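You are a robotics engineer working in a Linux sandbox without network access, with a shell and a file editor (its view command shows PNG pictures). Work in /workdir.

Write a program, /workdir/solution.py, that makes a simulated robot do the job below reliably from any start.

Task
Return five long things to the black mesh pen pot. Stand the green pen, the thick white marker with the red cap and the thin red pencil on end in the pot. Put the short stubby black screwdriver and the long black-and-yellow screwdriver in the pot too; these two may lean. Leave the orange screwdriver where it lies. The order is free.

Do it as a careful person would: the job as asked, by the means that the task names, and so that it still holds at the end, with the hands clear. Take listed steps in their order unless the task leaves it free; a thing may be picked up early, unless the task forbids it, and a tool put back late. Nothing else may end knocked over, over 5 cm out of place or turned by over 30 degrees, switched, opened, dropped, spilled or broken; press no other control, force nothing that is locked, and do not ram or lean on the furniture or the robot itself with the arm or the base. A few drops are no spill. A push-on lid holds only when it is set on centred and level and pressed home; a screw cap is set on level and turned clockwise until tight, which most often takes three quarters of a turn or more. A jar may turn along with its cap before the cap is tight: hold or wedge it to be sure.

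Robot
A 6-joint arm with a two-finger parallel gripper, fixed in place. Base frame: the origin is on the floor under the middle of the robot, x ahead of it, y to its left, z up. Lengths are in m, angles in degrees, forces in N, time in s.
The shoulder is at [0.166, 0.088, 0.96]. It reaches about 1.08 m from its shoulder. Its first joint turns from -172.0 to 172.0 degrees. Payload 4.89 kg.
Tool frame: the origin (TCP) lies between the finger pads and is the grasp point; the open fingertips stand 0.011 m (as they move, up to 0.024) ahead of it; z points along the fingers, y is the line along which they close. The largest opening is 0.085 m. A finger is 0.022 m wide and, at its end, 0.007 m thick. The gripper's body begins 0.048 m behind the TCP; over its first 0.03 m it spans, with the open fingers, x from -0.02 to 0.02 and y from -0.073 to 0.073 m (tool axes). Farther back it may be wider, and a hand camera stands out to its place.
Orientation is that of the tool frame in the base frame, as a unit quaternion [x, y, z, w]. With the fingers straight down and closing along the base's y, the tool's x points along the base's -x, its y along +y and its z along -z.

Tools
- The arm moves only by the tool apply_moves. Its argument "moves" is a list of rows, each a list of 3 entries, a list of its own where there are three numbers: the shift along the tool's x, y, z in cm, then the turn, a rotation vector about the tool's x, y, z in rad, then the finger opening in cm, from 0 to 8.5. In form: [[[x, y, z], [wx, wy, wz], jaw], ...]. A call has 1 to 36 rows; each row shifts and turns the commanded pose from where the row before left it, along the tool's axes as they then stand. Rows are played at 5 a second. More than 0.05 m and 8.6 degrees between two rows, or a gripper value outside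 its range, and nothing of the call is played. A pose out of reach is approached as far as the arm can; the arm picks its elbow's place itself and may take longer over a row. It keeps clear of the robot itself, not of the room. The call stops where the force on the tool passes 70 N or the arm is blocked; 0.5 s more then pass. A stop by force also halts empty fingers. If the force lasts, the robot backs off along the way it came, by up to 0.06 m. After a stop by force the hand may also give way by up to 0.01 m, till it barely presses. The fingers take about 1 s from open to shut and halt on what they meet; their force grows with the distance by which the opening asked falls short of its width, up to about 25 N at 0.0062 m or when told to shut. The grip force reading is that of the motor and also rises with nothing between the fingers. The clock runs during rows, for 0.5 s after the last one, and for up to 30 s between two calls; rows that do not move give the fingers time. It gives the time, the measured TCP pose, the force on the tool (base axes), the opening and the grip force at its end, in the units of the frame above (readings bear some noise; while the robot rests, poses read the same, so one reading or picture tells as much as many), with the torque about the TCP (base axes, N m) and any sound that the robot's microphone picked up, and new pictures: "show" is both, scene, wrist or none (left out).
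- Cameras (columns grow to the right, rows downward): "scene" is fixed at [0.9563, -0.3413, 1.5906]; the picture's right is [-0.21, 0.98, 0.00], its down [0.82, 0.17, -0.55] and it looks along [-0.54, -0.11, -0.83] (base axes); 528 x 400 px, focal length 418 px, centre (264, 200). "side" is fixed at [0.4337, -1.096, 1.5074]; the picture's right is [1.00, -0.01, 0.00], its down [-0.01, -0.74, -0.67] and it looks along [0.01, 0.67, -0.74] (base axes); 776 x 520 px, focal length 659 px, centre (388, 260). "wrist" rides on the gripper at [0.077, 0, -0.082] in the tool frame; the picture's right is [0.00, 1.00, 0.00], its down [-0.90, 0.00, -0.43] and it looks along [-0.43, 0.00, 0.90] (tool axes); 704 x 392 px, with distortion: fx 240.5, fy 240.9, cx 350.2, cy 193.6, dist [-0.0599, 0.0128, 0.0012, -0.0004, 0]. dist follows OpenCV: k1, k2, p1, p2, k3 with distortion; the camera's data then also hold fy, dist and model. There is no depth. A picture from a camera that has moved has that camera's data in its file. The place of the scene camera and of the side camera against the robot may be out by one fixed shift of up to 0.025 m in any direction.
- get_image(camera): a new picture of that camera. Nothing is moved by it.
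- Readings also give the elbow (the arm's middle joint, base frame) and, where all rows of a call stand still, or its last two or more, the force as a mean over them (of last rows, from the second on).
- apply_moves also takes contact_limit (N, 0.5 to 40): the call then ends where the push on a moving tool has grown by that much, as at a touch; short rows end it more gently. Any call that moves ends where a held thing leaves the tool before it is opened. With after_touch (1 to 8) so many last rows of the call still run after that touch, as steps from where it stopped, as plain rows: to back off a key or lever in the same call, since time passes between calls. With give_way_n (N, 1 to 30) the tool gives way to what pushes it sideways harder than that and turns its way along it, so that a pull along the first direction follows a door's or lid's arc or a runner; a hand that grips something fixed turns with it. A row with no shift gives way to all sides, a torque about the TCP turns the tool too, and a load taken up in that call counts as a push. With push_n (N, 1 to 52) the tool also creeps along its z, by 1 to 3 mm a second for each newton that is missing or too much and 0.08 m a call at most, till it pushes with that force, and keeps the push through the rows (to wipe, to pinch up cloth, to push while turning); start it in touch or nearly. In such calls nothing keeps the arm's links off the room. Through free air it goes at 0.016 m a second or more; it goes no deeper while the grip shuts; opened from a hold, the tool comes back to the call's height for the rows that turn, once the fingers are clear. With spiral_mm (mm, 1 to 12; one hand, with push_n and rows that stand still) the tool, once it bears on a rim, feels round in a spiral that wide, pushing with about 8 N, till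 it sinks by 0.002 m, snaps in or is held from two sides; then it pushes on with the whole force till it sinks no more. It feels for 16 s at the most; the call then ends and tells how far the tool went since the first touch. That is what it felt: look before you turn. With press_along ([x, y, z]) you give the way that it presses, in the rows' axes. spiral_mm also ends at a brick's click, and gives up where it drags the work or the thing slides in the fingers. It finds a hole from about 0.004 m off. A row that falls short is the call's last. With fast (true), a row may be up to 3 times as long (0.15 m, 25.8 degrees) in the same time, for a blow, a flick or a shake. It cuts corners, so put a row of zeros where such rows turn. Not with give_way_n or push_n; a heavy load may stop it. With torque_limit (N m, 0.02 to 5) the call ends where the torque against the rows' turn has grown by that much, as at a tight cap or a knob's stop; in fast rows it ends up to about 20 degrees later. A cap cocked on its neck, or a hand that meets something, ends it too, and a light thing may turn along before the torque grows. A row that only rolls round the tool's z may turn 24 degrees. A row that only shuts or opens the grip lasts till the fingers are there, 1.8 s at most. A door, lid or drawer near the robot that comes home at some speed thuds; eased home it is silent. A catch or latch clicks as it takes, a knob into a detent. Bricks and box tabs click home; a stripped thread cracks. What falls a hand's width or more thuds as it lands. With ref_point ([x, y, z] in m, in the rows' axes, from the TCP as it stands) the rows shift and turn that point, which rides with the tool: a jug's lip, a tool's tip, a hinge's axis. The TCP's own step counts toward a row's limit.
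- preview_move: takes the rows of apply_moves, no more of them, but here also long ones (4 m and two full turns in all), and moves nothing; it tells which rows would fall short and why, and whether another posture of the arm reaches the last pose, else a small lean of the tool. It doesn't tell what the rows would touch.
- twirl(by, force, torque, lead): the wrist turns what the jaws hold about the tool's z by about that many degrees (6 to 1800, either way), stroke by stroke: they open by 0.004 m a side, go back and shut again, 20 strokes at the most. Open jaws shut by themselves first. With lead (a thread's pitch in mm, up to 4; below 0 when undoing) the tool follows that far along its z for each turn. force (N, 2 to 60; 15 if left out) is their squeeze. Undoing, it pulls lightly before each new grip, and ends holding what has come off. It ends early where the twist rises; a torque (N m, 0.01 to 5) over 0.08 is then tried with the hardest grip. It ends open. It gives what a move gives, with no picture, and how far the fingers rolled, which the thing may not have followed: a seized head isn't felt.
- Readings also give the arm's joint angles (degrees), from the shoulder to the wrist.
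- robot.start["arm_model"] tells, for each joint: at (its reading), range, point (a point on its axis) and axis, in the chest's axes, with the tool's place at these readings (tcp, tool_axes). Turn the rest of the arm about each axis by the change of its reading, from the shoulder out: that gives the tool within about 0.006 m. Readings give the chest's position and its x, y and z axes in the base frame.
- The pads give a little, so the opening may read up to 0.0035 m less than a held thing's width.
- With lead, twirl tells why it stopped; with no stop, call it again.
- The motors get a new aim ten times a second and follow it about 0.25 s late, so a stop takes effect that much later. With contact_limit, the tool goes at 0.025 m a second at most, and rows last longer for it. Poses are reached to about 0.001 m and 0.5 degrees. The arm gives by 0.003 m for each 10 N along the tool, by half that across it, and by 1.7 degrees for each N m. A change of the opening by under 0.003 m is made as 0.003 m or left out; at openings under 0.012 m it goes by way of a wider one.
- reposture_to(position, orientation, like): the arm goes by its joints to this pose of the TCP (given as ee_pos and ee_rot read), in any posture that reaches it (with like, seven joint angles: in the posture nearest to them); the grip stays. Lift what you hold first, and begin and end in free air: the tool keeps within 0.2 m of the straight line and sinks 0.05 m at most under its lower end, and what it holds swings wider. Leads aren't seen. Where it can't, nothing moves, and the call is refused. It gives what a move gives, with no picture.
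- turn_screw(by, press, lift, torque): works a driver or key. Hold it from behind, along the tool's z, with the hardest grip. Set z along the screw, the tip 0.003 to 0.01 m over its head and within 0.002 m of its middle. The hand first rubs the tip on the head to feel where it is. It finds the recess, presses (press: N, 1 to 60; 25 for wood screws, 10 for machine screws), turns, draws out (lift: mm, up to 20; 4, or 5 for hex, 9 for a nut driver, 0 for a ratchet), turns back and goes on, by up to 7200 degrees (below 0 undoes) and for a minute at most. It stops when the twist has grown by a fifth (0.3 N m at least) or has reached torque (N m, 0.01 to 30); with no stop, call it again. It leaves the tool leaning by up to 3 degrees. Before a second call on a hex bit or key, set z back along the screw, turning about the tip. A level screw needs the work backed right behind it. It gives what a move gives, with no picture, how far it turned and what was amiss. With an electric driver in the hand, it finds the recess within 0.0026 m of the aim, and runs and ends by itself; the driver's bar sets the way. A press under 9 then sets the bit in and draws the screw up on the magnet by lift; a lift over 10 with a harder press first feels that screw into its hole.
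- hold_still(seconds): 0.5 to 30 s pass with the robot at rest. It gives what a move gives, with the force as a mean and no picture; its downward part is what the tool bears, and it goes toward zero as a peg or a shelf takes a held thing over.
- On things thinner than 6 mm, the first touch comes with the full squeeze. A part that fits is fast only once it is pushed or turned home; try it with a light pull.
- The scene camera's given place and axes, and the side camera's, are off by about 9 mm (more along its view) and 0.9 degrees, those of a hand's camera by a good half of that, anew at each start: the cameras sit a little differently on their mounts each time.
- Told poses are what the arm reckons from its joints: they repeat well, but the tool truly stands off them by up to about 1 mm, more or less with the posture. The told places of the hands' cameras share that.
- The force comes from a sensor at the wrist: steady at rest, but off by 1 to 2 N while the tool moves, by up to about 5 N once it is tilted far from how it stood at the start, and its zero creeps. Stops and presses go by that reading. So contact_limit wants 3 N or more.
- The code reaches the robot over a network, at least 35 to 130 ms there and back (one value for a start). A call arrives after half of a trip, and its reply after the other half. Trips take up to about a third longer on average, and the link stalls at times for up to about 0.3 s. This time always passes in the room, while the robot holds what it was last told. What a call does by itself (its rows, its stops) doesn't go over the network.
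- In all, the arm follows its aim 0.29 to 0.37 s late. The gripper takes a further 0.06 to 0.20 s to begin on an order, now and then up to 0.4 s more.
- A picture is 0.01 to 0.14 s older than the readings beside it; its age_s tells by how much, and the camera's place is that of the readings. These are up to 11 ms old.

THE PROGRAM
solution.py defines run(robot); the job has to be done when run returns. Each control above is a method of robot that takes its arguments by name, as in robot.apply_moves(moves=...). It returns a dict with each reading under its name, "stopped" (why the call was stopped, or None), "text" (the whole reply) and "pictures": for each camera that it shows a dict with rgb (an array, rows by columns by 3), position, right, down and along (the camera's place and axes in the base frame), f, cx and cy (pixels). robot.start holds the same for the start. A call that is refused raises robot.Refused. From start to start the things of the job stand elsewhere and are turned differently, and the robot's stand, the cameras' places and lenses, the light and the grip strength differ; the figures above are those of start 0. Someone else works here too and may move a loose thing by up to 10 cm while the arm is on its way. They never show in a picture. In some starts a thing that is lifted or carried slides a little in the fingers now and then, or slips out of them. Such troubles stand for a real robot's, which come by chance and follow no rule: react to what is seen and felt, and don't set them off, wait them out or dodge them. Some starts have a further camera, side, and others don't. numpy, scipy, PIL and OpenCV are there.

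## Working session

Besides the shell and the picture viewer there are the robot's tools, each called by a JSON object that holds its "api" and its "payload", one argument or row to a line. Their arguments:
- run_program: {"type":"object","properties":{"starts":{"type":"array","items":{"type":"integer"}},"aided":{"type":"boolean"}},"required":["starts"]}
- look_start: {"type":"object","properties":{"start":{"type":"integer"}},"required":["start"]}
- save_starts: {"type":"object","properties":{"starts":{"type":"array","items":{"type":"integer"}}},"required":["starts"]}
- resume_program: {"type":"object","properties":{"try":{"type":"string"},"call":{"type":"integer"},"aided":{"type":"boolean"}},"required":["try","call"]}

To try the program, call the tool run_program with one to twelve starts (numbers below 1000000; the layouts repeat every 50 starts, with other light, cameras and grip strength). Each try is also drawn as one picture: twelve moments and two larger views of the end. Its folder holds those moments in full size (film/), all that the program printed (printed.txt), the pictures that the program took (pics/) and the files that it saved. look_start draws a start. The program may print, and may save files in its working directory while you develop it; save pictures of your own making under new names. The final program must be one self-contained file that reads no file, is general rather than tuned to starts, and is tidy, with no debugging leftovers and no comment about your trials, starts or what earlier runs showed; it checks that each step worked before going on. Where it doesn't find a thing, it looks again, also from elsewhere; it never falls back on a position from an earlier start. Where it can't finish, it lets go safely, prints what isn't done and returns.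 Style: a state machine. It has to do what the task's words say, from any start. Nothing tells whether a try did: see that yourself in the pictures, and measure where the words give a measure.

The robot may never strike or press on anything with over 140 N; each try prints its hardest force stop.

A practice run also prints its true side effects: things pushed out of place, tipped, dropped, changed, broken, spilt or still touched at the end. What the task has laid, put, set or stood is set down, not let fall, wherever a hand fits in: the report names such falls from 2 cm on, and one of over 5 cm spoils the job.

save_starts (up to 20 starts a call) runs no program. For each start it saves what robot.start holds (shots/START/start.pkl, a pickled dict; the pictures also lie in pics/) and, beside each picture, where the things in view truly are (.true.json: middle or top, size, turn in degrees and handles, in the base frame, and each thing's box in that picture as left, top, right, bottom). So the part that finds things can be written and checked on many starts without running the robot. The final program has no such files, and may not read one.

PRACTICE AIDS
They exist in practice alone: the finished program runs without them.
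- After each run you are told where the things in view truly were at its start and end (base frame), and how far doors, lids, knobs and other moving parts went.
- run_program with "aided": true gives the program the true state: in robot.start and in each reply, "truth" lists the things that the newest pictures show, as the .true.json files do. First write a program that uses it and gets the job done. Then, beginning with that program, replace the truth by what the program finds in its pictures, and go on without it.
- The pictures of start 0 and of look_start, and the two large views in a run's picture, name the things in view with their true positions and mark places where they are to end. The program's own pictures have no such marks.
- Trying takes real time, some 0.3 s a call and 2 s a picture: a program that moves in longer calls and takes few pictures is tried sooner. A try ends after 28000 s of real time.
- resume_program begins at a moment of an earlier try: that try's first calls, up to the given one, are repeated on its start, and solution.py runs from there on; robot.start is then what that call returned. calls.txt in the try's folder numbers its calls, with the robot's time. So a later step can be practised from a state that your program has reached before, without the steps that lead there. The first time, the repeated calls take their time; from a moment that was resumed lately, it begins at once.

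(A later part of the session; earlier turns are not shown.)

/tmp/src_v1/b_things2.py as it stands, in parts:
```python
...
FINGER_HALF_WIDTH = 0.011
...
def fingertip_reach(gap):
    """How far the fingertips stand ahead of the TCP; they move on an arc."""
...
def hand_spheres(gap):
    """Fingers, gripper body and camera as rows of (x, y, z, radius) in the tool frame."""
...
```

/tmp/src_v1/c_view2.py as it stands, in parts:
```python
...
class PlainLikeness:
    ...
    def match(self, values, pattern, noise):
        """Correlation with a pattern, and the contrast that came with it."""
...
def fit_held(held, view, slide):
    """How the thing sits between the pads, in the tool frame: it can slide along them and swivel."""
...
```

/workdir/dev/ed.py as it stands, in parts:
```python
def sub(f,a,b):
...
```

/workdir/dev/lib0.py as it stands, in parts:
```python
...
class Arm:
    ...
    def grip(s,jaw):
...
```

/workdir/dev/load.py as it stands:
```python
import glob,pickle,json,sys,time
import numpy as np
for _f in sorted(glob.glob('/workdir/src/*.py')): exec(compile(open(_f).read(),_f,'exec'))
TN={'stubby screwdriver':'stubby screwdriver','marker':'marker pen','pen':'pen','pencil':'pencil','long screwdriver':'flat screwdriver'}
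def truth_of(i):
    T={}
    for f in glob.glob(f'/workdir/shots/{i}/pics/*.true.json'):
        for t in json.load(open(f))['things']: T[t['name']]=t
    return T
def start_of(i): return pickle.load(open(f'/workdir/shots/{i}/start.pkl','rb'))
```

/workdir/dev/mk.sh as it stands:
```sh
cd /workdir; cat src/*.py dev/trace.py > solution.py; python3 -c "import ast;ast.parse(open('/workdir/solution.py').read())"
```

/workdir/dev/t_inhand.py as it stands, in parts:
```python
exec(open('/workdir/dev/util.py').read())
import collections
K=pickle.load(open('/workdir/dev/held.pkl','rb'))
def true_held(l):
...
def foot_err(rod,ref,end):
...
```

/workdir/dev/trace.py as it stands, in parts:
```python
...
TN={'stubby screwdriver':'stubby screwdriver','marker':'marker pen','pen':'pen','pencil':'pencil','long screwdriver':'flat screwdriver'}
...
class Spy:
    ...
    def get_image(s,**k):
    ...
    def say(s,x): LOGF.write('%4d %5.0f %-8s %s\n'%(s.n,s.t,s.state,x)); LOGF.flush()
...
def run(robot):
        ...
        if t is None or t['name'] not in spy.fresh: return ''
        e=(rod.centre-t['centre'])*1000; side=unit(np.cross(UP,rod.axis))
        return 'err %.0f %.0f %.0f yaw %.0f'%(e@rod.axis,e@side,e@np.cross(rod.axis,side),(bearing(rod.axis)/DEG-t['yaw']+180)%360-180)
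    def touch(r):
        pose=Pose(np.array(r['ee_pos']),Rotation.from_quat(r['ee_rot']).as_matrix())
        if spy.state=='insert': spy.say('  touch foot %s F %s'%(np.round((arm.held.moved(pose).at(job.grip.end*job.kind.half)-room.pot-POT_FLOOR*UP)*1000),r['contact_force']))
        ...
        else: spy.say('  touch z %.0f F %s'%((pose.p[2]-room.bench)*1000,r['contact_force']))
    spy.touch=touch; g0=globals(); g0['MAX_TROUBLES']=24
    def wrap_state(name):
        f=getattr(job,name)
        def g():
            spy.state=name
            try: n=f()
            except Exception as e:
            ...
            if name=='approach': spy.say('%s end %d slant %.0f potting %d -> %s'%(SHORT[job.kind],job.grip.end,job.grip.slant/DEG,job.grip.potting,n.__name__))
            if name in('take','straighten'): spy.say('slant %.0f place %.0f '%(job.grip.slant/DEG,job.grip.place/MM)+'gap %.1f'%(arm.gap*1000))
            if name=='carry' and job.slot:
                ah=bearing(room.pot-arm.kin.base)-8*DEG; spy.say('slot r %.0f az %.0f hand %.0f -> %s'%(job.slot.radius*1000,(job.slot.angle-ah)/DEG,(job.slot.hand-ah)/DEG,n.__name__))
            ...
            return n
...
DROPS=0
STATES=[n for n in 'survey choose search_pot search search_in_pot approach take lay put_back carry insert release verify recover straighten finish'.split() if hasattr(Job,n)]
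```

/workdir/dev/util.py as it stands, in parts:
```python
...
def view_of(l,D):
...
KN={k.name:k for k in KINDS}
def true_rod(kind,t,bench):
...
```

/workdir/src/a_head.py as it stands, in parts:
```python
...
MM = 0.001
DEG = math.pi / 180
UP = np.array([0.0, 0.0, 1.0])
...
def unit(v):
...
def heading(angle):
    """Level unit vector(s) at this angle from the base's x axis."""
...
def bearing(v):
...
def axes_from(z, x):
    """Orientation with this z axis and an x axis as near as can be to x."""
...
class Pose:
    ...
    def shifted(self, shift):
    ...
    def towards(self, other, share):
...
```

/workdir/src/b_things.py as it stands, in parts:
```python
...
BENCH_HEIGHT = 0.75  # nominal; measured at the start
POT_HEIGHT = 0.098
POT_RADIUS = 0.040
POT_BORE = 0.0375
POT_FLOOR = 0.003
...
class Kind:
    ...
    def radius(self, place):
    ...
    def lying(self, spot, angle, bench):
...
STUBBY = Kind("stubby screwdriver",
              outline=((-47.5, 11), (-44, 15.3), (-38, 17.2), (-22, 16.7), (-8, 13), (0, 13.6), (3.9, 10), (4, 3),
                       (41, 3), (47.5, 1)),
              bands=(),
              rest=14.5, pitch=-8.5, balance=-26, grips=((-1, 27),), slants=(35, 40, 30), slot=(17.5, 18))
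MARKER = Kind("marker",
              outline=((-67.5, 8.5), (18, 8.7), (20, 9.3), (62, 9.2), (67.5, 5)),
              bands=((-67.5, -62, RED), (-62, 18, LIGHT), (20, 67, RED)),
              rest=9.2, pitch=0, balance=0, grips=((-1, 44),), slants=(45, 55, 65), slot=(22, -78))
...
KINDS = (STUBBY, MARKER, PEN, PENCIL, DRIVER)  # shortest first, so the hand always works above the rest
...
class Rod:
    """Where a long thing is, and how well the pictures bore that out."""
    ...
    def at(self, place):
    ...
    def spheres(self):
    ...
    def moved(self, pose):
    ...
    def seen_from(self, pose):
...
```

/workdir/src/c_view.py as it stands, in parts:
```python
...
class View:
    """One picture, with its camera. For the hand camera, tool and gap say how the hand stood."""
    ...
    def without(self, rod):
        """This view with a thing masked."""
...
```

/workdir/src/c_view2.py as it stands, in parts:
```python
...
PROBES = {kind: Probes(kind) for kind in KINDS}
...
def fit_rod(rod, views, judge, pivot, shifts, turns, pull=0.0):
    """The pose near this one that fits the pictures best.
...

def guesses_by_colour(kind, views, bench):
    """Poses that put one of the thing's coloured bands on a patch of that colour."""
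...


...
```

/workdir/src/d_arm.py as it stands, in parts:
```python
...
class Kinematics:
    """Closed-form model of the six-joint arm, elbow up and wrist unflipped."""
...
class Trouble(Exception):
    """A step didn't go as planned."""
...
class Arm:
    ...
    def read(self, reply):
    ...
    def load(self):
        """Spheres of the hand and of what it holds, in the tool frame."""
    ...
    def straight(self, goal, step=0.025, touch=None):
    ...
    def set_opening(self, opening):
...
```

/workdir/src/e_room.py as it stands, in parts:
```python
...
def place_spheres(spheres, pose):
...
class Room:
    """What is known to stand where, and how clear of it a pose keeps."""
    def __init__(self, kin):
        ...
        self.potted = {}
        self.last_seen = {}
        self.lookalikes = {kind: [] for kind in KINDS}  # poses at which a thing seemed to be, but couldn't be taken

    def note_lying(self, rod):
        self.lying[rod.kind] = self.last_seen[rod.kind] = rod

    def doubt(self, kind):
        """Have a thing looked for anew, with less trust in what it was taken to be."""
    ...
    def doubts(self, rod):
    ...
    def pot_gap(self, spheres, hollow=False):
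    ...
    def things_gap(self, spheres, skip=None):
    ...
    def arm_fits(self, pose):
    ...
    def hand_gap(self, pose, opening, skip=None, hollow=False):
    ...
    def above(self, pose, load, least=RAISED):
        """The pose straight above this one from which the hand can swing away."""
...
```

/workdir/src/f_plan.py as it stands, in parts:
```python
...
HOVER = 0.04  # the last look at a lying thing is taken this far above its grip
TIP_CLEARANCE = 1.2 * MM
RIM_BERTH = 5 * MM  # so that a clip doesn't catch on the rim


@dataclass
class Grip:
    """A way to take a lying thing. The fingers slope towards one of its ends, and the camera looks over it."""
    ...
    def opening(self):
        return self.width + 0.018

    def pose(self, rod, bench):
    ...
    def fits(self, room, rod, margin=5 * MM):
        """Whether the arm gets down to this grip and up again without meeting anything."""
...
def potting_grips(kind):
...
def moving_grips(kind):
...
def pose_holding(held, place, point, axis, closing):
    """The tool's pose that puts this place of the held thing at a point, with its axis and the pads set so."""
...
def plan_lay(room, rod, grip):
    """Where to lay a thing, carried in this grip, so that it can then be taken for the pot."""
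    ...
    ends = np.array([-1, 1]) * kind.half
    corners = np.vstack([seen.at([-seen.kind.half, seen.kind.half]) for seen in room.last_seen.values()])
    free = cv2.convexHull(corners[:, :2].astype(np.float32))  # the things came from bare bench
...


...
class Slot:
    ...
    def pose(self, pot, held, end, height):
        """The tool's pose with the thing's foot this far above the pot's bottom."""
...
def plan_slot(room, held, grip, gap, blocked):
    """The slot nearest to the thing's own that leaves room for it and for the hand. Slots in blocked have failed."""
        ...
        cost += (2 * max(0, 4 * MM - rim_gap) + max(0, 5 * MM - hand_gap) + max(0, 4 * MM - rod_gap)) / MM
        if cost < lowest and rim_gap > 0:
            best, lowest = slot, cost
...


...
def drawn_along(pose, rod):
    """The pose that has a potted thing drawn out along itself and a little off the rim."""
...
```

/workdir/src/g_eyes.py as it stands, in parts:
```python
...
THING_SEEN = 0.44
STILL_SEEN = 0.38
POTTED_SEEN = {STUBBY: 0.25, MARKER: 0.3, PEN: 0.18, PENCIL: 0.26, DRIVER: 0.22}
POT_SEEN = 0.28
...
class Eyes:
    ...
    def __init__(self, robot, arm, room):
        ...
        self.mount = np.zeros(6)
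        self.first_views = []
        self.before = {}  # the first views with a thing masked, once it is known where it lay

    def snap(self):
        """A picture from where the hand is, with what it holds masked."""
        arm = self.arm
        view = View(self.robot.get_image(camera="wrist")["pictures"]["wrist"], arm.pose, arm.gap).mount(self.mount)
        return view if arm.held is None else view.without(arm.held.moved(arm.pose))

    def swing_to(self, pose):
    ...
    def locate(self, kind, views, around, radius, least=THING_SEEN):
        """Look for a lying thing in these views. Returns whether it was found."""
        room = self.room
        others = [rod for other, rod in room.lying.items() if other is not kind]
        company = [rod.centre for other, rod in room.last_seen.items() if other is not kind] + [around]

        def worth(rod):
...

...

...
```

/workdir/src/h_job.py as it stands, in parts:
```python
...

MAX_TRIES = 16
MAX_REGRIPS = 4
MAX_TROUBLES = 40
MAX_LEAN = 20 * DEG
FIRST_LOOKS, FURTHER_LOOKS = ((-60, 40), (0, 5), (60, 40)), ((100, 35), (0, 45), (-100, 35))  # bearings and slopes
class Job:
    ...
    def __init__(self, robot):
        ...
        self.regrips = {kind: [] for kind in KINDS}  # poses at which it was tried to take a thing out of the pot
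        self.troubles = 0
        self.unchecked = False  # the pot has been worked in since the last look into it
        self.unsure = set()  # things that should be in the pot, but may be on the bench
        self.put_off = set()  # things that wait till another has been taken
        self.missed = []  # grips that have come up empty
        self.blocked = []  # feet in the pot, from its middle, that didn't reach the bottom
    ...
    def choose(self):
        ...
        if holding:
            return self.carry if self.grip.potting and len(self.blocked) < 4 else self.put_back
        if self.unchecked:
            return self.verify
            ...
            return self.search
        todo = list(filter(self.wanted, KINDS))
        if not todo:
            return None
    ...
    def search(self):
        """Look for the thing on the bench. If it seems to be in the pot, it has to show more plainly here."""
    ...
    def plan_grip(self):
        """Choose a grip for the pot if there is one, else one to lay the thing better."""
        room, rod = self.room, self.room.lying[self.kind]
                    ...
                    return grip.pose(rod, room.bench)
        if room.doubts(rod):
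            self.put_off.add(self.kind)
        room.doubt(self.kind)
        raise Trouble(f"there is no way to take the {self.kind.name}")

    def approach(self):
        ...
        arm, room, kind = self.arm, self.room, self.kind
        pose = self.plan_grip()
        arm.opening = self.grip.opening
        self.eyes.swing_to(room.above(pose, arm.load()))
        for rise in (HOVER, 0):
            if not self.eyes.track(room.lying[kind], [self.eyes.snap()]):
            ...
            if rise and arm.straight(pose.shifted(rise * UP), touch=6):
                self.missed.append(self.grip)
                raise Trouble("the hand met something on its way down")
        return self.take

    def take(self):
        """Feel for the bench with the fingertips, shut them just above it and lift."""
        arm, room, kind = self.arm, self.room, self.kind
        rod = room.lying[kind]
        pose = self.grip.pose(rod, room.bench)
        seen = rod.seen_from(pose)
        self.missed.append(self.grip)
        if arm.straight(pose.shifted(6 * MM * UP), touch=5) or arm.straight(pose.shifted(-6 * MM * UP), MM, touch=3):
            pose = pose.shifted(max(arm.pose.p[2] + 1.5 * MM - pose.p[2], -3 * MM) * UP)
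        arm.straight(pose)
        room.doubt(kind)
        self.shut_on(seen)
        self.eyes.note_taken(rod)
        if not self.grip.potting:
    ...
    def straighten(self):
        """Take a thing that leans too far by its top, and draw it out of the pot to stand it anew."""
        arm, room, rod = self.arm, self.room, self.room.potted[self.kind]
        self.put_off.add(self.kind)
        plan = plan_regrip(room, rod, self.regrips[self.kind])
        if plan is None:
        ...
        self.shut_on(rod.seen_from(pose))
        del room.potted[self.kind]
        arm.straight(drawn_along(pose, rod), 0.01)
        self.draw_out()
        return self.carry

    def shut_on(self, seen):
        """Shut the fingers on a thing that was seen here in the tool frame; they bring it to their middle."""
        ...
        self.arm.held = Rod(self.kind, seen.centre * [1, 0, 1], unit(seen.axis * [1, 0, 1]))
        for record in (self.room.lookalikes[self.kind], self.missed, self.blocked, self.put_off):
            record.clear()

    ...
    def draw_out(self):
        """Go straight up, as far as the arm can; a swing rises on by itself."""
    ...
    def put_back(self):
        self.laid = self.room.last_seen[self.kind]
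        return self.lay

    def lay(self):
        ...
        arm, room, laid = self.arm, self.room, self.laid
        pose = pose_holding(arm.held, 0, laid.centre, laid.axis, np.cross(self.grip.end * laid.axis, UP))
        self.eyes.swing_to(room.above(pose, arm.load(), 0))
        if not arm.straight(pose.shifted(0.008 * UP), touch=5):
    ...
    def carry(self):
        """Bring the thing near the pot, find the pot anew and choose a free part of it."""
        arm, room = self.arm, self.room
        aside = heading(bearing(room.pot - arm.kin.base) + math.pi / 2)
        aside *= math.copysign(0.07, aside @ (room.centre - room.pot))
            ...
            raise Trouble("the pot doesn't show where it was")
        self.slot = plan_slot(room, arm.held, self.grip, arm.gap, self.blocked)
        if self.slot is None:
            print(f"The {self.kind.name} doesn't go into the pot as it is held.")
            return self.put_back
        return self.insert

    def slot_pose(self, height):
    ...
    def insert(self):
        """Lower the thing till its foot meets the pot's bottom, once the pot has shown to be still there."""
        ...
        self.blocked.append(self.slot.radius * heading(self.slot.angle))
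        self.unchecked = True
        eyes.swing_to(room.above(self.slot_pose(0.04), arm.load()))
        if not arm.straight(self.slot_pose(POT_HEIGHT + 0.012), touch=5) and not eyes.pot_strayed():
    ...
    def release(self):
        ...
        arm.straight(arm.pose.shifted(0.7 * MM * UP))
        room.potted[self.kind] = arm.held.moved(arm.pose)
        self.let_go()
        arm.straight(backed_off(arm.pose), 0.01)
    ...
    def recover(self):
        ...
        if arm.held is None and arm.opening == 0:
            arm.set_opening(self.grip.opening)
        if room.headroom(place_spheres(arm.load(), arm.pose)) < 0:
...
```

```bash
cd /workdir; cp -r src /tmp/src_023; cat dev/ed.py; cat > /tmp/e1.py <<'E'
import sys; sys.path.insert(0,'/workdir/dev')
from ed import sub
sub('c_view2.py','''def guesses_by_colour(''','''def fit_held(rod, view):
    """How a held thing sits in the fingers: as it was taken, unless it plainly shows to have slid or turned."""
    held, closing = rod.moved(view.tool), view.tool.R[:, 1]
    across = np.cross(closing, held.axis)
    firm, loose = (fit_rod(held, [view], PROBES[rod.kind], -rod.centre @ rod.axis,
                           MM * np.array([along * held.axis, sag * across, 1.5 * closing]),
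                           DEG * np.array([swivel * closing, across]), pull).seen_from(view.tool)
                   for along, sag, swivel, pull in ((3, 1, 1.5, 0.01), (5, 5, 10, 0.003)))
    return loose if loose.score > firm.score + 0.18 else Rod(rod.kind, rod.centre, rod.axis, firm.score)


def guesses_by_colour(''')
E
cd src && python3 /tmp/e1.py; cd ..; cat > dev/t_inhand4.py <<'E'
__name__='x'; exec(open('/workdir/dev/t_inhand.py').read())
R=collections.defaultdict(list); last=None
for run,l,mount,bench in K:
    kind=KN[l['kind']]; v=view_of(l,dict(mount=mount)); h=Rod(kind,*l['held'])
    if l['state']=='carry': last=foot_err(true_held(l),h,l['end'])[0]
    f=fit_held(h,v); R[kind.name,l['state']].append((last,f.score,*foot_err(f,h,l['end']),run[1:3]+'_'+run[9:],l['n']))
for k,v in R.items():
    a=np.array([x[:4] for x in v]); print(k,len(a),'score',np.percentile(a[:,1],[0,2,10,50]).round(2))
    for x in v:
        if x[2] or x[1]<0.35: print('    true %.0f score %.2f fit %.0f along %.0f %s %d'%x)
E
python3 dev/t_inhand4.py
```

```text
def sub(f,a,b):
    f='/workdir/'+f; s=open(f).read(); assert s.count(a)==1,(f,s.count(a),a); open(f,'w').write(s.replace(a,b))Traceback (most recent call last):
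  File "/tmp/e1.py", line 3, in <module>
    sub('c_view2.py','''def guesses_by_colour(''','''def fit_held(rod, view):
    ~~~^^^^^^^^^^^^^^^^^^^^^^^^^^^^^^^^^^^^^^^^^^^^^^^^^^^^^^^^^^^^^^^^^^^^^^
        """How a held thing sits in the fingers: as it was taken, unless it plainly shows to have slid or turned."""
        ^^^^^^^^^^^^^^^^^^^^^^^^^^^^^^^^^^^^^^^^^^^^^^^^^^^^^^^^^^^^^^^^^^^^^^^^^^^^^^^^^^^^^^^^^^^^^^^^^^^^^^^^^^^^
    ...<8 lines>...
    
    
    def guesses_by_colour(''')
    ^^^^^^^^^^^^^^^^^^^^^^^^^^
  File "/workdir/dev/ed.py", line 2, in sub
    f='/workdir/'+f; s=open(f).read(); assert s.count(a)==1,(f,s.count(a),a); open(f,'w').write(s.replace(a,b))
                       ~~~~^^^
FileNotFoundError: [Errno 2] No such file or directory: '/workdir/c_view2.py'
Traceback (most recent call last):
  File "/workdir/dev/t_inhand4.py", line 6, in <module>
    f=fit_held(h,v); R[kind.name,l['state']].append((last,f.score,*foot_err(f,h,l['end']),run[1:3]+'_'+run[9:],l['n']))
      ^^^^^^^^
NameError: name 'fit_held' is not defined. Did you mean: 'fit_rod'?
```

```bash
cd /workdir; sed -i "s#sub('c_view2.py'#sub('src/c_view2.py'#" /tmp/e1.py; python3 /tmp/e1.py; python3 dev/t_inhand4.py
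```

```text
('stubby screwdriver', 'carry') 69 score [0.15 0.43 0.53 0.67]
    true 5 score 0.61 fit 2 along -6 22_75 51
    true 84 score 0.15 fit 0 along -0 22_76 51
    true 48 score 0.73 fit 32 along -12 22_76 59
    true 31 score 0.79 fit 21 along -3 22_76 67
('stubby screwdriver', 'insert') 67 score [0.23 0.3  0.41 0.52]
    true 5 score 0.44 fit 3 along -4 17_24 36
    true 84 score 0.48 fit 44 along -13 22_76 54
    true 48 score 0.26 fit 0 along -0 22_76 62
    true 31 score 0.65 fit 19 along -3 22_76 70
    true 7 score 0.23 fit 0 along -0 23_73 336
('marker', 'carry') 90 score [0.47 0.53 0.59 0.72]
    true 21 score 0.77 fit 19 along 3 19_54 303
    true 22 score 0.77 fit 24 along 3 19_54 333
('marker', 'insert') 80 score [0.5  0.53 0.59 0.75]
    true 21 score 0.82 fit 16 along -0 19_54 306
('pen', 'carry') 86 score [0.01 0.58 0.63 0.8 ]
    true 166 score 0.01 fit 0 along -0 23_73 432
    true 14 score 0.69 fit 19 along 2 23_73 462
('pen', 'insert') 85 score [-0.    0.48  0.53  0.72]
    true 10 score 0.59 fit 17 along 4 22_77 316
    true 166 score -0.00 fit 0 along -0 23_73 435
    true 14 score 0.60 fit 23 along 1 23_73 465
('pencil', 'carry') 82 score [0.57 0.58 0.61 0.65]
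('pencil', 'insert') 79 score [0.47 0.54 0.58 0.65]
('long screwdriver', 'carry') 71 score [0.43 0.45 0.51 0.61]
    true -4 score 0.68 fit -14 along 3 18_23 242
    true 0 score 0.67 fit -15 along 4 18_23 250
    true -35 score 0.53 fit -37 along -2 23_82 207
    true -58 score 0.56 fit -64 along -7 23_82 215
    true -75 score 0.58 fit -67 along -8 23_82 223
('long screwdriver', 'insert') 71 score [0.22 0.36 0.44 0.54]
    true -4 score 0.55 fit -9 along 4 18_23 245
    true 0 score 0.61 fit -16 along 4 18_23 253
    true 13 score 0.41 fit -47 along -9 19_53 559
    true -35 score 0.40 fit -42 along -3 23_82 210
    true -58 score 0.48 fit -37 along -1 23_82 218
    true -75 score 0.22 fit 0 along 0 23_82 226
```

```bash
cd /workdir; cat > /tmp/e2.py <<'E'
import sys; sys.path.insert(0,'/workdir/dev')
from ed import sub
# room
sub('src/e_room.py','''        self.last_seen = {}
''','''        self.first_seen = {}
        self.last_seen = {}
''')
sub('src/e_room.py','''        self.lying[rod.kind] = self.last_seen[rod.kind] = rod
''','''        self.lying[rod.kind] = self.last_seen[rod.kind] = rod
        self.first_seen.setdefault(rod.kind, rod)
''')
# plan
sub('src/f_plan.py','for seen in room.last_seen.values()])','for seen in room.first_seen.values()])')
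sub('src/f_plan.py','''@dataclass
class Slot:''','''def nudges(rod):
    """Ways to push a lying thing: the spot to push on, the direction, and how it should then lie."""
    kind, along = rod.kind, heading(bearing(rod.axis))
    for way in (1, -1):
        yield rod.at(-way * kind.half), way * along, Rod(kind, rod.centre + NUDGE * way * along, rod.axis)
        side = way * np.cross(UP, along)
        for end in (0, 1, -1):
            place = 0.7 * end * kind.half if end else kind.balance * MM
            after = Rod(kind, rod.centre + NUDGE * side / (1 + abs(end)),
                        unit(rod.axis + end * NUDGE / (1.4 * kind.half) * side))
            yield rod.at(place) - kind.radius(place) * side, side, after


def plan_nudge(room, rod):
    """The first and last pose of a stroke of the shut fingers that makes a thing easier to take; None if none does."""
    kind, outward = rod.kind, heading(bearing(rod.centre - room.kin.base))
    options = []
    for spot, way, after in nudges(rod):
        gain = math.dist(rod.centre, room.centre) - math.dist(after.centre, room.centre)
        gain += NUDGE * min(sum(grip.fits(room, after) for grip in moving_grips(kind)), 4) / 2
        if gain < NUDGE / 4 or room.pot_gap(after.spheres()) < min(room.pot_gap(rod.spheres()), 5 * MM):
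            continue
        for tilt, twist in itertools.product((0, 15 * DEG, 30 * DEG), range(0, 360, 45)):
            R = axes_from(math.sin(tilt) * outward - math.cos(tilt) * UP, heading(bearing(way) + twist * DEG))
            tips = np.append(spot[:2], room.bench + 2 * TIP_CLEARANCE + FINGER_HALF_WIDTH * math.sin(tilt))
            first = Pose(tips - 0.022 * way - fingertip_reach(0) * R[:, 2], R)
            last = first.shifted((0.012 + NUDGE) * way)
            down = [first.towards(room.above(first, hand_spheres(0)), share) for share in np.linspace(0, 1, 12)]
            up = [last.towards(room.above(last, hand_spheres(0)), share) for share in np.linspace(0, 1, 12)]
            if all(map(room.arm_fits, (first, down[-1], last, up[-1]))):
                gap = min([room.hand_gap(pose, 0) for pose in down]
                          + [room.hand_gap(pose, 0, kind) for pose in up + [first.towards(last, 0.5)]])
                options += [(gain + min(gap, 5 * MM) - tilt / 50, first, last)] if gap > MM else []
    return max(options, key=lambda option: option[0])[1:] if options else None


@dataclass
class Slot:''')
sub('src/f_plan.py','''TIP_CLEARANCE = 1.2 * MM
''','''TIP_CLEARANCE = 1.2 * MM
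NUDGE = 0.04  # how far a thing that can't be taken is pushed at a time
''')
E
python3 /tmp/e2.py; cat > dev/t_mc.py <<'E'
exec(open('/workdir/dev/util.py').read())
import collections
rs=np.random.default_rng(int(sys.argv[1])); C=collections.Counter(); t0=time.time(); fails=[]
runs=sorted(glob.glob('/workdir/runs/02[12]*/log.pkl'))
for f in runs:
    D=pickle.load(open(f,'rb')); n=int(f.split('start')[1].split('/')[0]); T0={}
    for x in D['log'][:9]: T0.update(x['truth'])
    kin=Kinematics(start_of(n%50)); bench=D['bench']
    for trial in range(int(sys.argv[2])):
        room=Room(kin); room.bench=bench; room.pot=np.append(T0['pen pot']['centre'][:2],bench)
        for k in KINDS: room.note_lying(true_rod(k,T0[TN[k.name]],bench))
        P=np.array([r.centre for r in room.lying.values()][1:]); room.centre=np.append(((P.min(0)+P.max(0))/2)[:2],bench)
        i=rs.integers(5); kind=KINDS[i]; ahead=bearing(room.pot-kin.base)-8*DEG
        for k in KINDS[:i]:
            out=heading(ahead+k.slot[1]*DEG); ax=unit(UP+(0 if k in(STUBBY,MARKER) else .18)*out); del room.lying[k]
            room.potted[k]=Rod(k,room.pot+k.slot[0]*MM*out+(POT_FLOOR)*UP+k.half*ax,ax)
        near_pot=rs.random()<.35
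        src=room.pot+0.08*unit((room.centre-room.pot)) if near_pot else room.lying[kind].centre+rs.random()*.12*unit(room.pot-room.lying[kind].centre)
        for _ in range(50):
            rod=kind.lying(src+rs.normal(size=3)*(.075 if near_pot else .045),rs.random()*math.tau,bench)
            if room.pot_gap(rod.spheres())>0 and rod.centre[1]<-.3: break
        room.note_lying(rod); C['n']+=1
        def takeable(rod):
            gs=potting_grips(kind)+moving_grips(kind)
            return any(g.fits(room,rod,0) and (g.potting or plan_lay(room,rod,g)) for g in gs)
        if takeable(rod): continue
        why='reach' if not any(room.arm_fits(g.pose(rod,bench)) for g in moving_grips(kind) if g.slant==90*DEG) else 'pot' if room.pot_gap(rod.spheres())<.06 else 'thing'
        C['noway',why]+=1; res='endless'
        for step in range(4):
            plan=plan_nudge(room,rod)
            if plan is None: res='none%d'%step; break
            way=unit(plan[1].p-plan[0].p); tips=plan[0].p+fingertip_reach(0)*plan[0].R[:,2]+.022*way
            rod=min(nudges(rod),key=lambda n:math.dist(n[0][:2],tips[:2])+np.linalg.norm(n[1]-way))[2]; room.note_lying(rod)
            if takeable(rod): res='ok%d'%(step+1); break
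        C[why,res]+=1
        if res[:2]!='ok': fails.append((n,kind.name,why,res,(rod.centre-room.pot).round(3)[:2],round(bearing(rod.axis)/DEG),round(room.pot_gap(rod.spheres())*1000),round(room.things_gap(rod.spheres(),kind)*1000)))
print(sorted(C.items(),key=str),time.time()-t0)
for x in fails: print(x)
E
(python3 dev/t_mc.py 0 20 > /tmp/mc0.txt &  python3 dev/t_mc.py 1 20 > /tmp/mc1.txt; wait); cat /tmp/mc0.txt /tmp/mc1.txt
```

```text
[('n', 400), (('noway', 'pot'), 3), (('noway', 'reach'), 4), (('noway', 'thing'), 1), (('pot', 'none0'), 1), (('pot', 'ok1'), 2), (('reach', 'none0'), 1), (('reach', 'ok1'), 3), (('thing', 'ok1'), 1)] 31.30176019668579
(69, 'pencil', 'pot', 'none0', array([-0.089,  0.06 ]), -70, 22, -5)
(71, 'stubby screwdriver', 'reach', 'none0', array([ 0.081, -0.034]), -154, 25, 262)
[('n', 400), (('noway', 'pot'), 7), (('noway', 'reach'), 6), (('noway', 'thing'), 4), (('pot', 'none0'), 3), (('pot', 'ok1'), 4), (('reach', 'none0'), 2), (('reach', 'ok1'), 4), (('thing', 'none0'), 1), (('thing', 'ok1'), 3)] 43.4231162071228
(61, 'marker', 'pot', 'none0', array([ 0.029, -0.052]), 6, 6, 16)
(64, 'stubby screwdriver', 'thing', 'none0', array([-0.154,  0.023]), 90, 97, -17)
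(71, 'stubby screwdriver', 'reach', 'none0', array([ 0.072, -0.041]), -155, 25, 264)
(73, 'stubby screwdriver', 'pot', 'none0', array([-0.058,  0.015]), 76, 6, 71)
(74, 'stubby screwdriver', 'reach', 'none0', array([ 0.082, -0.117]), -151, 89, 251)
(76, 'pencil', 'pot', 'none0', array([-0.029,  0.063]), 169, 13, 5)
```

```bash
cd /workdir; python3 - <<'E'
s=open('/workdir/src/f_plan.py').read()
a=s.index('def plan_nudge('); b=s.index('@dataclass\nclass Slot')
s=s[:a]+'''def plan_nudge(room, rod):
    """The first and last pose of a stroke of the shut fingers that makes a thing easier to take; None if none does."""
    def gain(after):
        grips = min(sum(grip.fits(room, after) for grip in moving_grips(rod.kind)), 4)
        return math.dist(rod.centre, room.centre) - math.dist(after.centre, room.centre) + grips * NUDGE / 2

    def clear(pose, margin, skip=None):
        top = room.above(pose, hand_spheres(0))
        return room.arm_fits(pose) and room.arm_fits(top) and all(
            room.hand_gap(pose.towards(top, share), 0, skip) > margin for share in np.linspace(0, 1, 12))

    pushes = [(gain(after), spot, way) for spot, way, after in nudges(rod)
              if room.pot_gap(after.spheres()) > min(room.pot_gap(rod.spheres()), 5 * MM) - MM]
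    pushes = sorted((push for push in pushes if push[0] > NUDGE / 4), key=lambda push: -push[0])
    tilts = [(0, 0)] + list(itertools.product((20 * DEG, 40 * DEG), np.arange(8) * 45 * DEG))
    for margin, (_, spot, way), (tilt, towards), twist in itertools.product((4 * MM, MM), pushes, tilts, range(8)):
        R = axes_from(math.sin(tilt) * heading(towards) - math.cos(tilt) * UP, heading(bearing(way) + twist * 45 * DEG))
        tips = np.append(spot[:2], room.bench + 2 * TIP_CLEARANCE + FINGER_HALF_WIDTH * math.sin(tilt))
        first, middle, last = (Pose(tips + reach * way - fingertip_reach(0) * R[:, 2], R)
                               for reach in np.linspace(-0.022, NUDGE - 0.01, 3))
        if clear(first, margin) and clear(middle, margin, rod.kind) and clear(last, margin, rod.kind):
            return first, last
    return None


'''+s[b:]
open('/workdir/src/f_plan.py','w').write(s)
E
(python3 dev/t_mc.py 0 30 > /tmp/mc0.txt &  python3 dev/t_mc.py 1 30 > /tmp/mc1.txt; wait); cat /tmp/mc0.txt /tmp/mc1.txt
```

```text
[('n', 600), (('noway', 'pot'), 6), (('noway', 'reach'), 2), (('noway', 'thing'), 3), (('pot', 'none0'), 1), (('pot', 'ok1'), 4), (('pot', 'ok2'), 1), (('reach', 'ok1'), 2), (('thing', 'ok1'), 2), (('thing', 'ok2'), 1)] 46.74014234542847
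(76, 'stubby screwdriver', 'pot', 'none0', array([0.016, 0.094]), -60, 25, -23)
[('n', 600), (('noway', 'pot'), 6), (('noway', 'reach'), 7), (('noway', 'thing'), 4), (('pot', 'none0'), 2), (('pot', 'ok1'), 4), (('reach', 'none0'), 1), (('reach', 'ok1'), 6), (('thing', 'none0'), 1), (('thing', 'ok1'), 3)] 54.09408974647522
(59, 'stubby screwdriver', 'pot', 'none0', array([-0.002, -0.014]), -120, -17, 56)
(68, 'stubby screwdriver', 'pot', 'none0', array([0.031, 0.121]), -136, 47, -19)
(74, 'long screwdriver', 'reach', 'none0', array([ 0.065, -0.011]), 124, 5, 24)
(75, 'stubby screwdriver', 'thing', 'none0', array([0.128, 0.072]), -111, 74, -17)
```

```bash
cd /workdir; cat > dev/t_overlap.py <<'E'
exec(open('/workdir/dev/util.py').read())
import re,collections
K=pickle.load(open('/workdir/dev/held.pkl','rb')); kin=Kinematics(start_of(0)); R=[]
for run,l,mount,bench in K:
    if l['state']!='carry' or not l['potted']: continue
    T=open(f'/workdir/runs/{run}/trace.txt').read().split('\n')
    i=[i for i,x in enumerate(T) if re.match(r' *%d +\d+ carry +slot'%l['n'],x)]
    if not i: continue
    r,az,hand=map(int,re.search(r'slot r (\d+) az (\S+) hand (\S+)',T[i[0]]).groups())
    res=next((x for x in T[i[0]:] if 'insert   -> release' in x or 'insert   TROUBLE' in x),'')
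    room=Room(kin); room.bench=bench; room.pot=l['pot']; room.potted={KN[k]:Rod(KN[k],*v) for k,v in l['potted'].items()}
    kind=KN[l['kind']]; held=Rod(kind,*l['held']); ah=bearing(room.pot-kin.base)-8*DEG; slot=Slot(r*MM,ah+az*DEG,ah+hand*DEG)
    poses=[slot.pose(room.pot,held,l['end'],h) for h in (0,.02,.04,.055,.075,.095)]
    hg=min(room.things_gap(place_spheres(hand_spheres(l['gap']+.008),p),kind) for p in poses); rg=min(room.things_gap(held.moved(p).spheres(),kind) for p in poses)
    later=any(k in room.potted for k in KINDS[KINDS.index(kind)+1:])
    R.append((kind.name[:6],later,'ok' if 'release' in res else 'BLOCK' if 'bottom' in res else 'other',round(hg*1000),round(rg*1000),run[1:3]+'_'+run[9:]))
for later in(False,True):
  for k in KINDS:
    for res in('ok','BLOCK'):
        v=[x for x in R if x[:3]==(k.name[:6],later,res)]
        if len(v)>25: a=np.array([x[3:5] for x in v]); print(later,k.name,res,len(v),'hand',np.percentile(a[:,0],[0,5,50]),'rod',np.percentile(a[:,1],[0,5,50]))
        elif v: print(later,k.name,res,' '.join('%d/%d'%x[3:5] for x in v))
E
python3 dev/t_overlap.py
```

```text
False marker ok 63 hand [15.  17.1 22. ] rod [-4.  4.  5.]
False marker BLOCK 20/5 37/2 33/1 39/-4 27/4
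False pen ok 63 hand [ 5.   8.2 15. ] rod [-5.   3.1  5. ]
False pen BLOCK 15/3 22/11 6/-1
False pencil ok 71 hand [ 4. 10. 28.] rod [-5.  5.  6.]
False pencil BLOCK 6/3 18/5
False long screwdriver ok 58 hand [4. 5. 8.] rod [-8. -2.  3.]
False long screwdriver BLOCK 6/0 8/0 6/-2 16/1 20/-4 8/0 7/1
True stubby screwdriver BLOCK -12/-8 -12/-8 -12/-8 -11/-12
True marker ok 4/7 -2/3 7/11
True marker BLOCK 3/-1 7/0 8/-4 3/-1 4/-1 7/6 6/2 4/-1 5/6 3/-2
True pen ok 1/-8 34/-3 5/1 12/3 21/0 12/4 7/9 9/5
True pen BLOCK 7/0 9/3 0/-2
True pencil ok 4/4 11/-3 4/1 7/4 5/-3
```

```bash
cd /workdir; cat > /tmp/e3.py <<'E'
import sys; sys.path.insert(0,'/workdir/dev')
from ed import sub
F='src/h_job.py'
sub('src/f_plan.py','if cost < lowest and rim_gap > 0:','if cost < lowest and rim_gap > 0 and hand_gap > -5 * MM:')
sub('src/g_eyes.py','''        arm = self.arm
        view = View(self.robot.get_image(camera="wrist")["pictures"]["wrist"], arm.pose, arm.gap).mount(self.mount)
        return view if arm.held is None else view.without(arm.held.moved(arm.pose))
''','''        arm, picture = self.arm, self.robot.get_image(camera="wrist")["pictures"]["wrist"]
        self.latest = View(picture, arm.pose, arm.gap).mount(self.mount)
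        return self.latest if arm.held is None else self.latest.without(arm.held.moved(arm.pose))
''')
sub('src/g_eyes.py','''        self.first_views = []
''','''        self.latest = None  # view, with nothing masked but the hand
        self.first_views = []
''')
sub('src/g_eyes.py','''STILL_SEEN = 0.38
''','''PLAINLY_SEEN = 0.52
STILL_SEEN = 0.38
HELD_SEEN = 0.28
''')
sub(F,'''MAX_TRIES = 16
MAX_REGRIPS = 4
MAX_TROUBLES = 40
''','''MAX_TRIES = 24
MAX_REGRIPS = 4
MAX_PROBES = 2  # times that a thing is lowered into the pot before it is taken anew
MAX_TROUBLES = 60
''')
sub(F,'''        self.troubles = 0
''','''        self.troubles = self.probes = 0
''')
sub(F,'''        self.missed = []  #''','''        self.in_the_way = []  # things that have to come out of the pot again, the last one first
        self.missed = []  #''')
sub(F,'''            return self.carry if self.grip.potting and len(self.blocked) < 4 else self.put_back
''','''            return self.carry if self.grip.potting else self.put_back
''')
sub(F,'''        todo = list(filter(self.wanted, KINDS))
''','''        self.in_the_way = [kind for kind in self.in_the_way if kind in room.potted]
        if self.in_the_way:
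            self.kind = self.in_the_way.pop()
            return self.make_room
        todo = list(filter(self.wanted, KINDS))
''')
sub(F,'''        """Choose a grip for the pot if there is one, else one to lay the thing better."""''',
'''        """Choose a grip for the pot if there is one, else one to lay the thing better. Returns its pose, or None."""''')
sub(F,'''        if room.doubts(rod):
            self.put_off.add(self.kind)
        room.doubt(self.kind)
        raise Trouble(f"there is no way to take the {self.kind.name}")
''','''        return None

    def nudge(self):
        """Push a thing that can't be taken as it lies, once it has plainly shown there twice."""
        arm, room, rod = self.arm, self.room, self.room.lying[self.kind]
        again = room.doubts(rod) > 0
        stroke = plan_nudge(room, rod) if again and rod.score > PLAINLY_SEEN else None
        room.doubt(self.kind)
        if stroke is None:
            self.put_off |= {self.kind} if again else set()
            raise Trouble(f"there is no way to take the {self.kind.name}")
        first, last = stroke
        arm.opening = 0
        self.eyes.swing_to(room.above(first, arm.load()))
        if not arm.straight(first, touch=4):
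            arm.straight(last, 4 * MM, touch=5)
            arm.straight(arm.pose.towards(first, 0.15))
        self.draw_out()
        return self.choose
''')
sub(F,'''        pose = self.plan_grip()
''','''        pose = self.plan_grip()
        if pose is None:
            return self.nudge
''')
sub(F,'''        seen = rod.seen_from(pose)
        self.missed.append(self.grip)
        if arm.straight(pose.shifted(6 * MM * UP), touch=5) or arm.straight(pose.shifted(-6 * MM * UP), MM, touch=3):
            pose = pose.shifted(max(arm.pose.p[2] + 1.5 * MM - pose.p[2], -3 * MM) * UP)
        arm.straight(pose)
        room.doubt(kind)
        self.shut_on(seen)
''','''        self.missed.append(self.grip)
        rise = 0
        if arm.straight(pose.shifted(6 * MM * UP), touch=5) or arm.straight(pose.shifted(-6 * MM * UP), MM, touch=3):
            rise = max(arm.pose.p[2] + 1.5 * MM - pose.p[2], -BENCH_DOUBT)
        if rise > self.grip.width / 2 + BENCH_DOUBT and len(self.missed) < 4:
            raise Trouble(f"the fingers met something beside the {kind.name}")
        arm.straight(pose.shifted(rise * UP))
        room.doubt(kind)
        self.shut_on(rod.seen_from(pose.shifted(max(rise - BENCH_DOUBT, 0) * UP)))
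''')
sub(F,'''        """Take a thing that leans too far by its top, and draw it out of the pot to stand it anew."""
        arm, room, rod = self.arm, self.room, self.room.potted[self.kind]
        self.put_off.add(self.kind)
''','''        """Draw out a thing that leans too far, to stand it anew."""
        self.put_off.add(self.kind)
        self.take_from_pot()
        return self.carry

    def make_room(self):
        """Draw out a thing that keeps an earlier one from going in, to lay it on the bench."""
        self.take_from_pot()
        self.grip.potting = False
        return self.put_back

    def take_from_pot(self):
        arm, room, rod = self.arm, self.room, self.room.potted[self.kind]
''')
sub(F,'''        del room.potted[self.kind]
        arm.straight(drawn_along(pose, rod), 0.01)
        self.draw_out()
        return self.carry
''','''        del room.potted[self.kind]
        self.blocked.clear()
        arm.straight(drawn_along(pose, rod), 0.01)
        self.draw_out()
''')
sub(F,'''        for record in (self.room.lookalikes[self.kind], self.missed, self.blocked, self.put_off):
''','''        self.probes = 0
        for record in (self.room.lookalikes[self.kind], self.missed, self.put_off):
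''')
sub(F,'''        self.laid = self.room.last_seen[self.kind]
        return self.lay
''','''        room = self.room
        self.laid = plan_lay(room, room.first_seen[self.kind], self.grip) or room.last_seen[self.kind]
        return self.lay
''')
sub(F,'''        pose = pose_holding(arm.held, 0, laid.centre, laid.axis, np.cross(self.grip.end * laid.axis, UP))
''','''        pose = self.grip.pose(laid, room.bench)
''')
sub(F,'''        """Bring the thing near the pot, find the pot anew and choose a free part of it."""
        arm, room = self.arm, self.room
''','''        """Bring the thing near the pot, see where the pot is and how the thing is held, and choose a slot for it."""
        arm, room, kind = self.arm, self.room, self.kind
''')
sub(F,'''        self.slot = plan_slot(room, arm.held, self.grip, arm.gap, self.blocked)
        if self.slot is None:
            print(f"The {self.kind.name} doesn't go into the pot as it is held.")
            return self.put_back
        return self.insert
''','''        arm.held = fit_held(arm.held, self.eyes.latest)
        if arm.held.score < HELD_SEEN and self.tries[kind] < MAX_TRIES // 2:
            print(f"The {kind.name} doesn't show in the fingers as it should.")
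            return self.put_back
        self.slot = plan_slot(room, arm.held, self.grip, arm.gap, self.blocked) if self.probes < MAX_PROBES else None
        if self.slot is None:
            print(f"The {kind.name} doesn't go into the pot like this.")
            self.in_the_way = list(KINDS[KINDS.index(kind) + 1:])
            return self.put_back
        return self.insert
''')
sub(F,'''        self.unchecked = True
        eyes.swing_to(room.above(self.slot_pose(0.04)''','''        self.probes += 1
        self.unchecked = True
        eyes.swing_to(room.above(self.slot_pose(0.04)''')
sub(F,'''        room.potted[self.kind] = arm.held.moved(arm.pose)
''','''        room.potted[self.kind] = Rod(self.kind, arm.held.centre, arm.held.axis).moved(arm.pose)
        self.blocked.clear()
''')
sub(F,'arm.set_opening(self.grip.opening)','arm.set_opening(arm.gap + FINGER_ROOM)')
sub('src/f_plan.py','return self.width + 0.018','return self.width + FINGER_ROOM')
sub('src/f_plan.py','''TIP_CLEARANCE = 1.2 * MM
''','''TIP_CLEARANCE = 1.2 * MM
FINGER_ROOM = 0.018  # the fingers open this much wider than what they take
''')
sub('src/b_things.py','''POT_HEIGHT = 0.098
''','''BENCH_DOUBT = 3 * MM
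POT_HEIGHT = 0.098
''')
sub('dev/trace.py',"recover straighten finish","recover straighten make_room nudge")
sub('dev/trace.py',"if name in('take','straighten'):","if name in('take','straighten','make_room'):")
sub('dev/trace.py',"g0['MAX_TROUBLES']=24","g0['MAX_TROUBLES']=30")
sub('dev/trace.py',"            if name=='carry' and job.slot:","            if name=='carry': spy.say('held %.2f -> %s'%(arm.held.score,n.__name__))\n            if name=='nudge': spy.say('NUDGED')\n            if name=='carry' and n.__name__=='insert':")
E
python3 /tmp/e3.py; sh dev/mk.sh; python3 dev/lint.py; cat dev/mk.sh; grep -n "first_seen\|last_seen" src/*.py | cut -c1-150
```

```text
unused ['__init__']
1745 lines
cd /workdir; cat src/*.py dev/trace.py > solution.py; python3 -c "import ast;ast.parse(open('/workdir/solution.py').read())"
src/e_room.py:31:        self.first_seen = {}
src/e_room.py:32:        self.last_seen = {}
src/e_room.py:36:        self.lying[rod.kind] = self.last_seen[rod.kind] = rod
src/e_room.py:37:        self.first_seen.setdefault(rod.kind, rod)
src/e_room.py:52:            self.last_seen[kind] = kind.lying(rod.centre, bearing(rod.axis), self.bench)
src/e_room.py:69:        rods = [rod for kind, rod in {**self.last_seen, **self.potted}.items() if kind is not skip]
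src/f_plan.py:76:    corners = np.vstack([seen.at([-seen.kind.half, seen.kind.half]) for seen in room.first_seen.values()])
src/g_eyes.py:72:        company = [rod.centre for other, rod in room.last_seen.items() if other is not kind] + [around]
src/h_job.py:130:        last = inside or room.last_seen.get(kind)
src/h_job.py:288:        self.laid = plan_lay(room, room.first_seen[self.kind], self.grip) or room.last_seen[self.kind]
```

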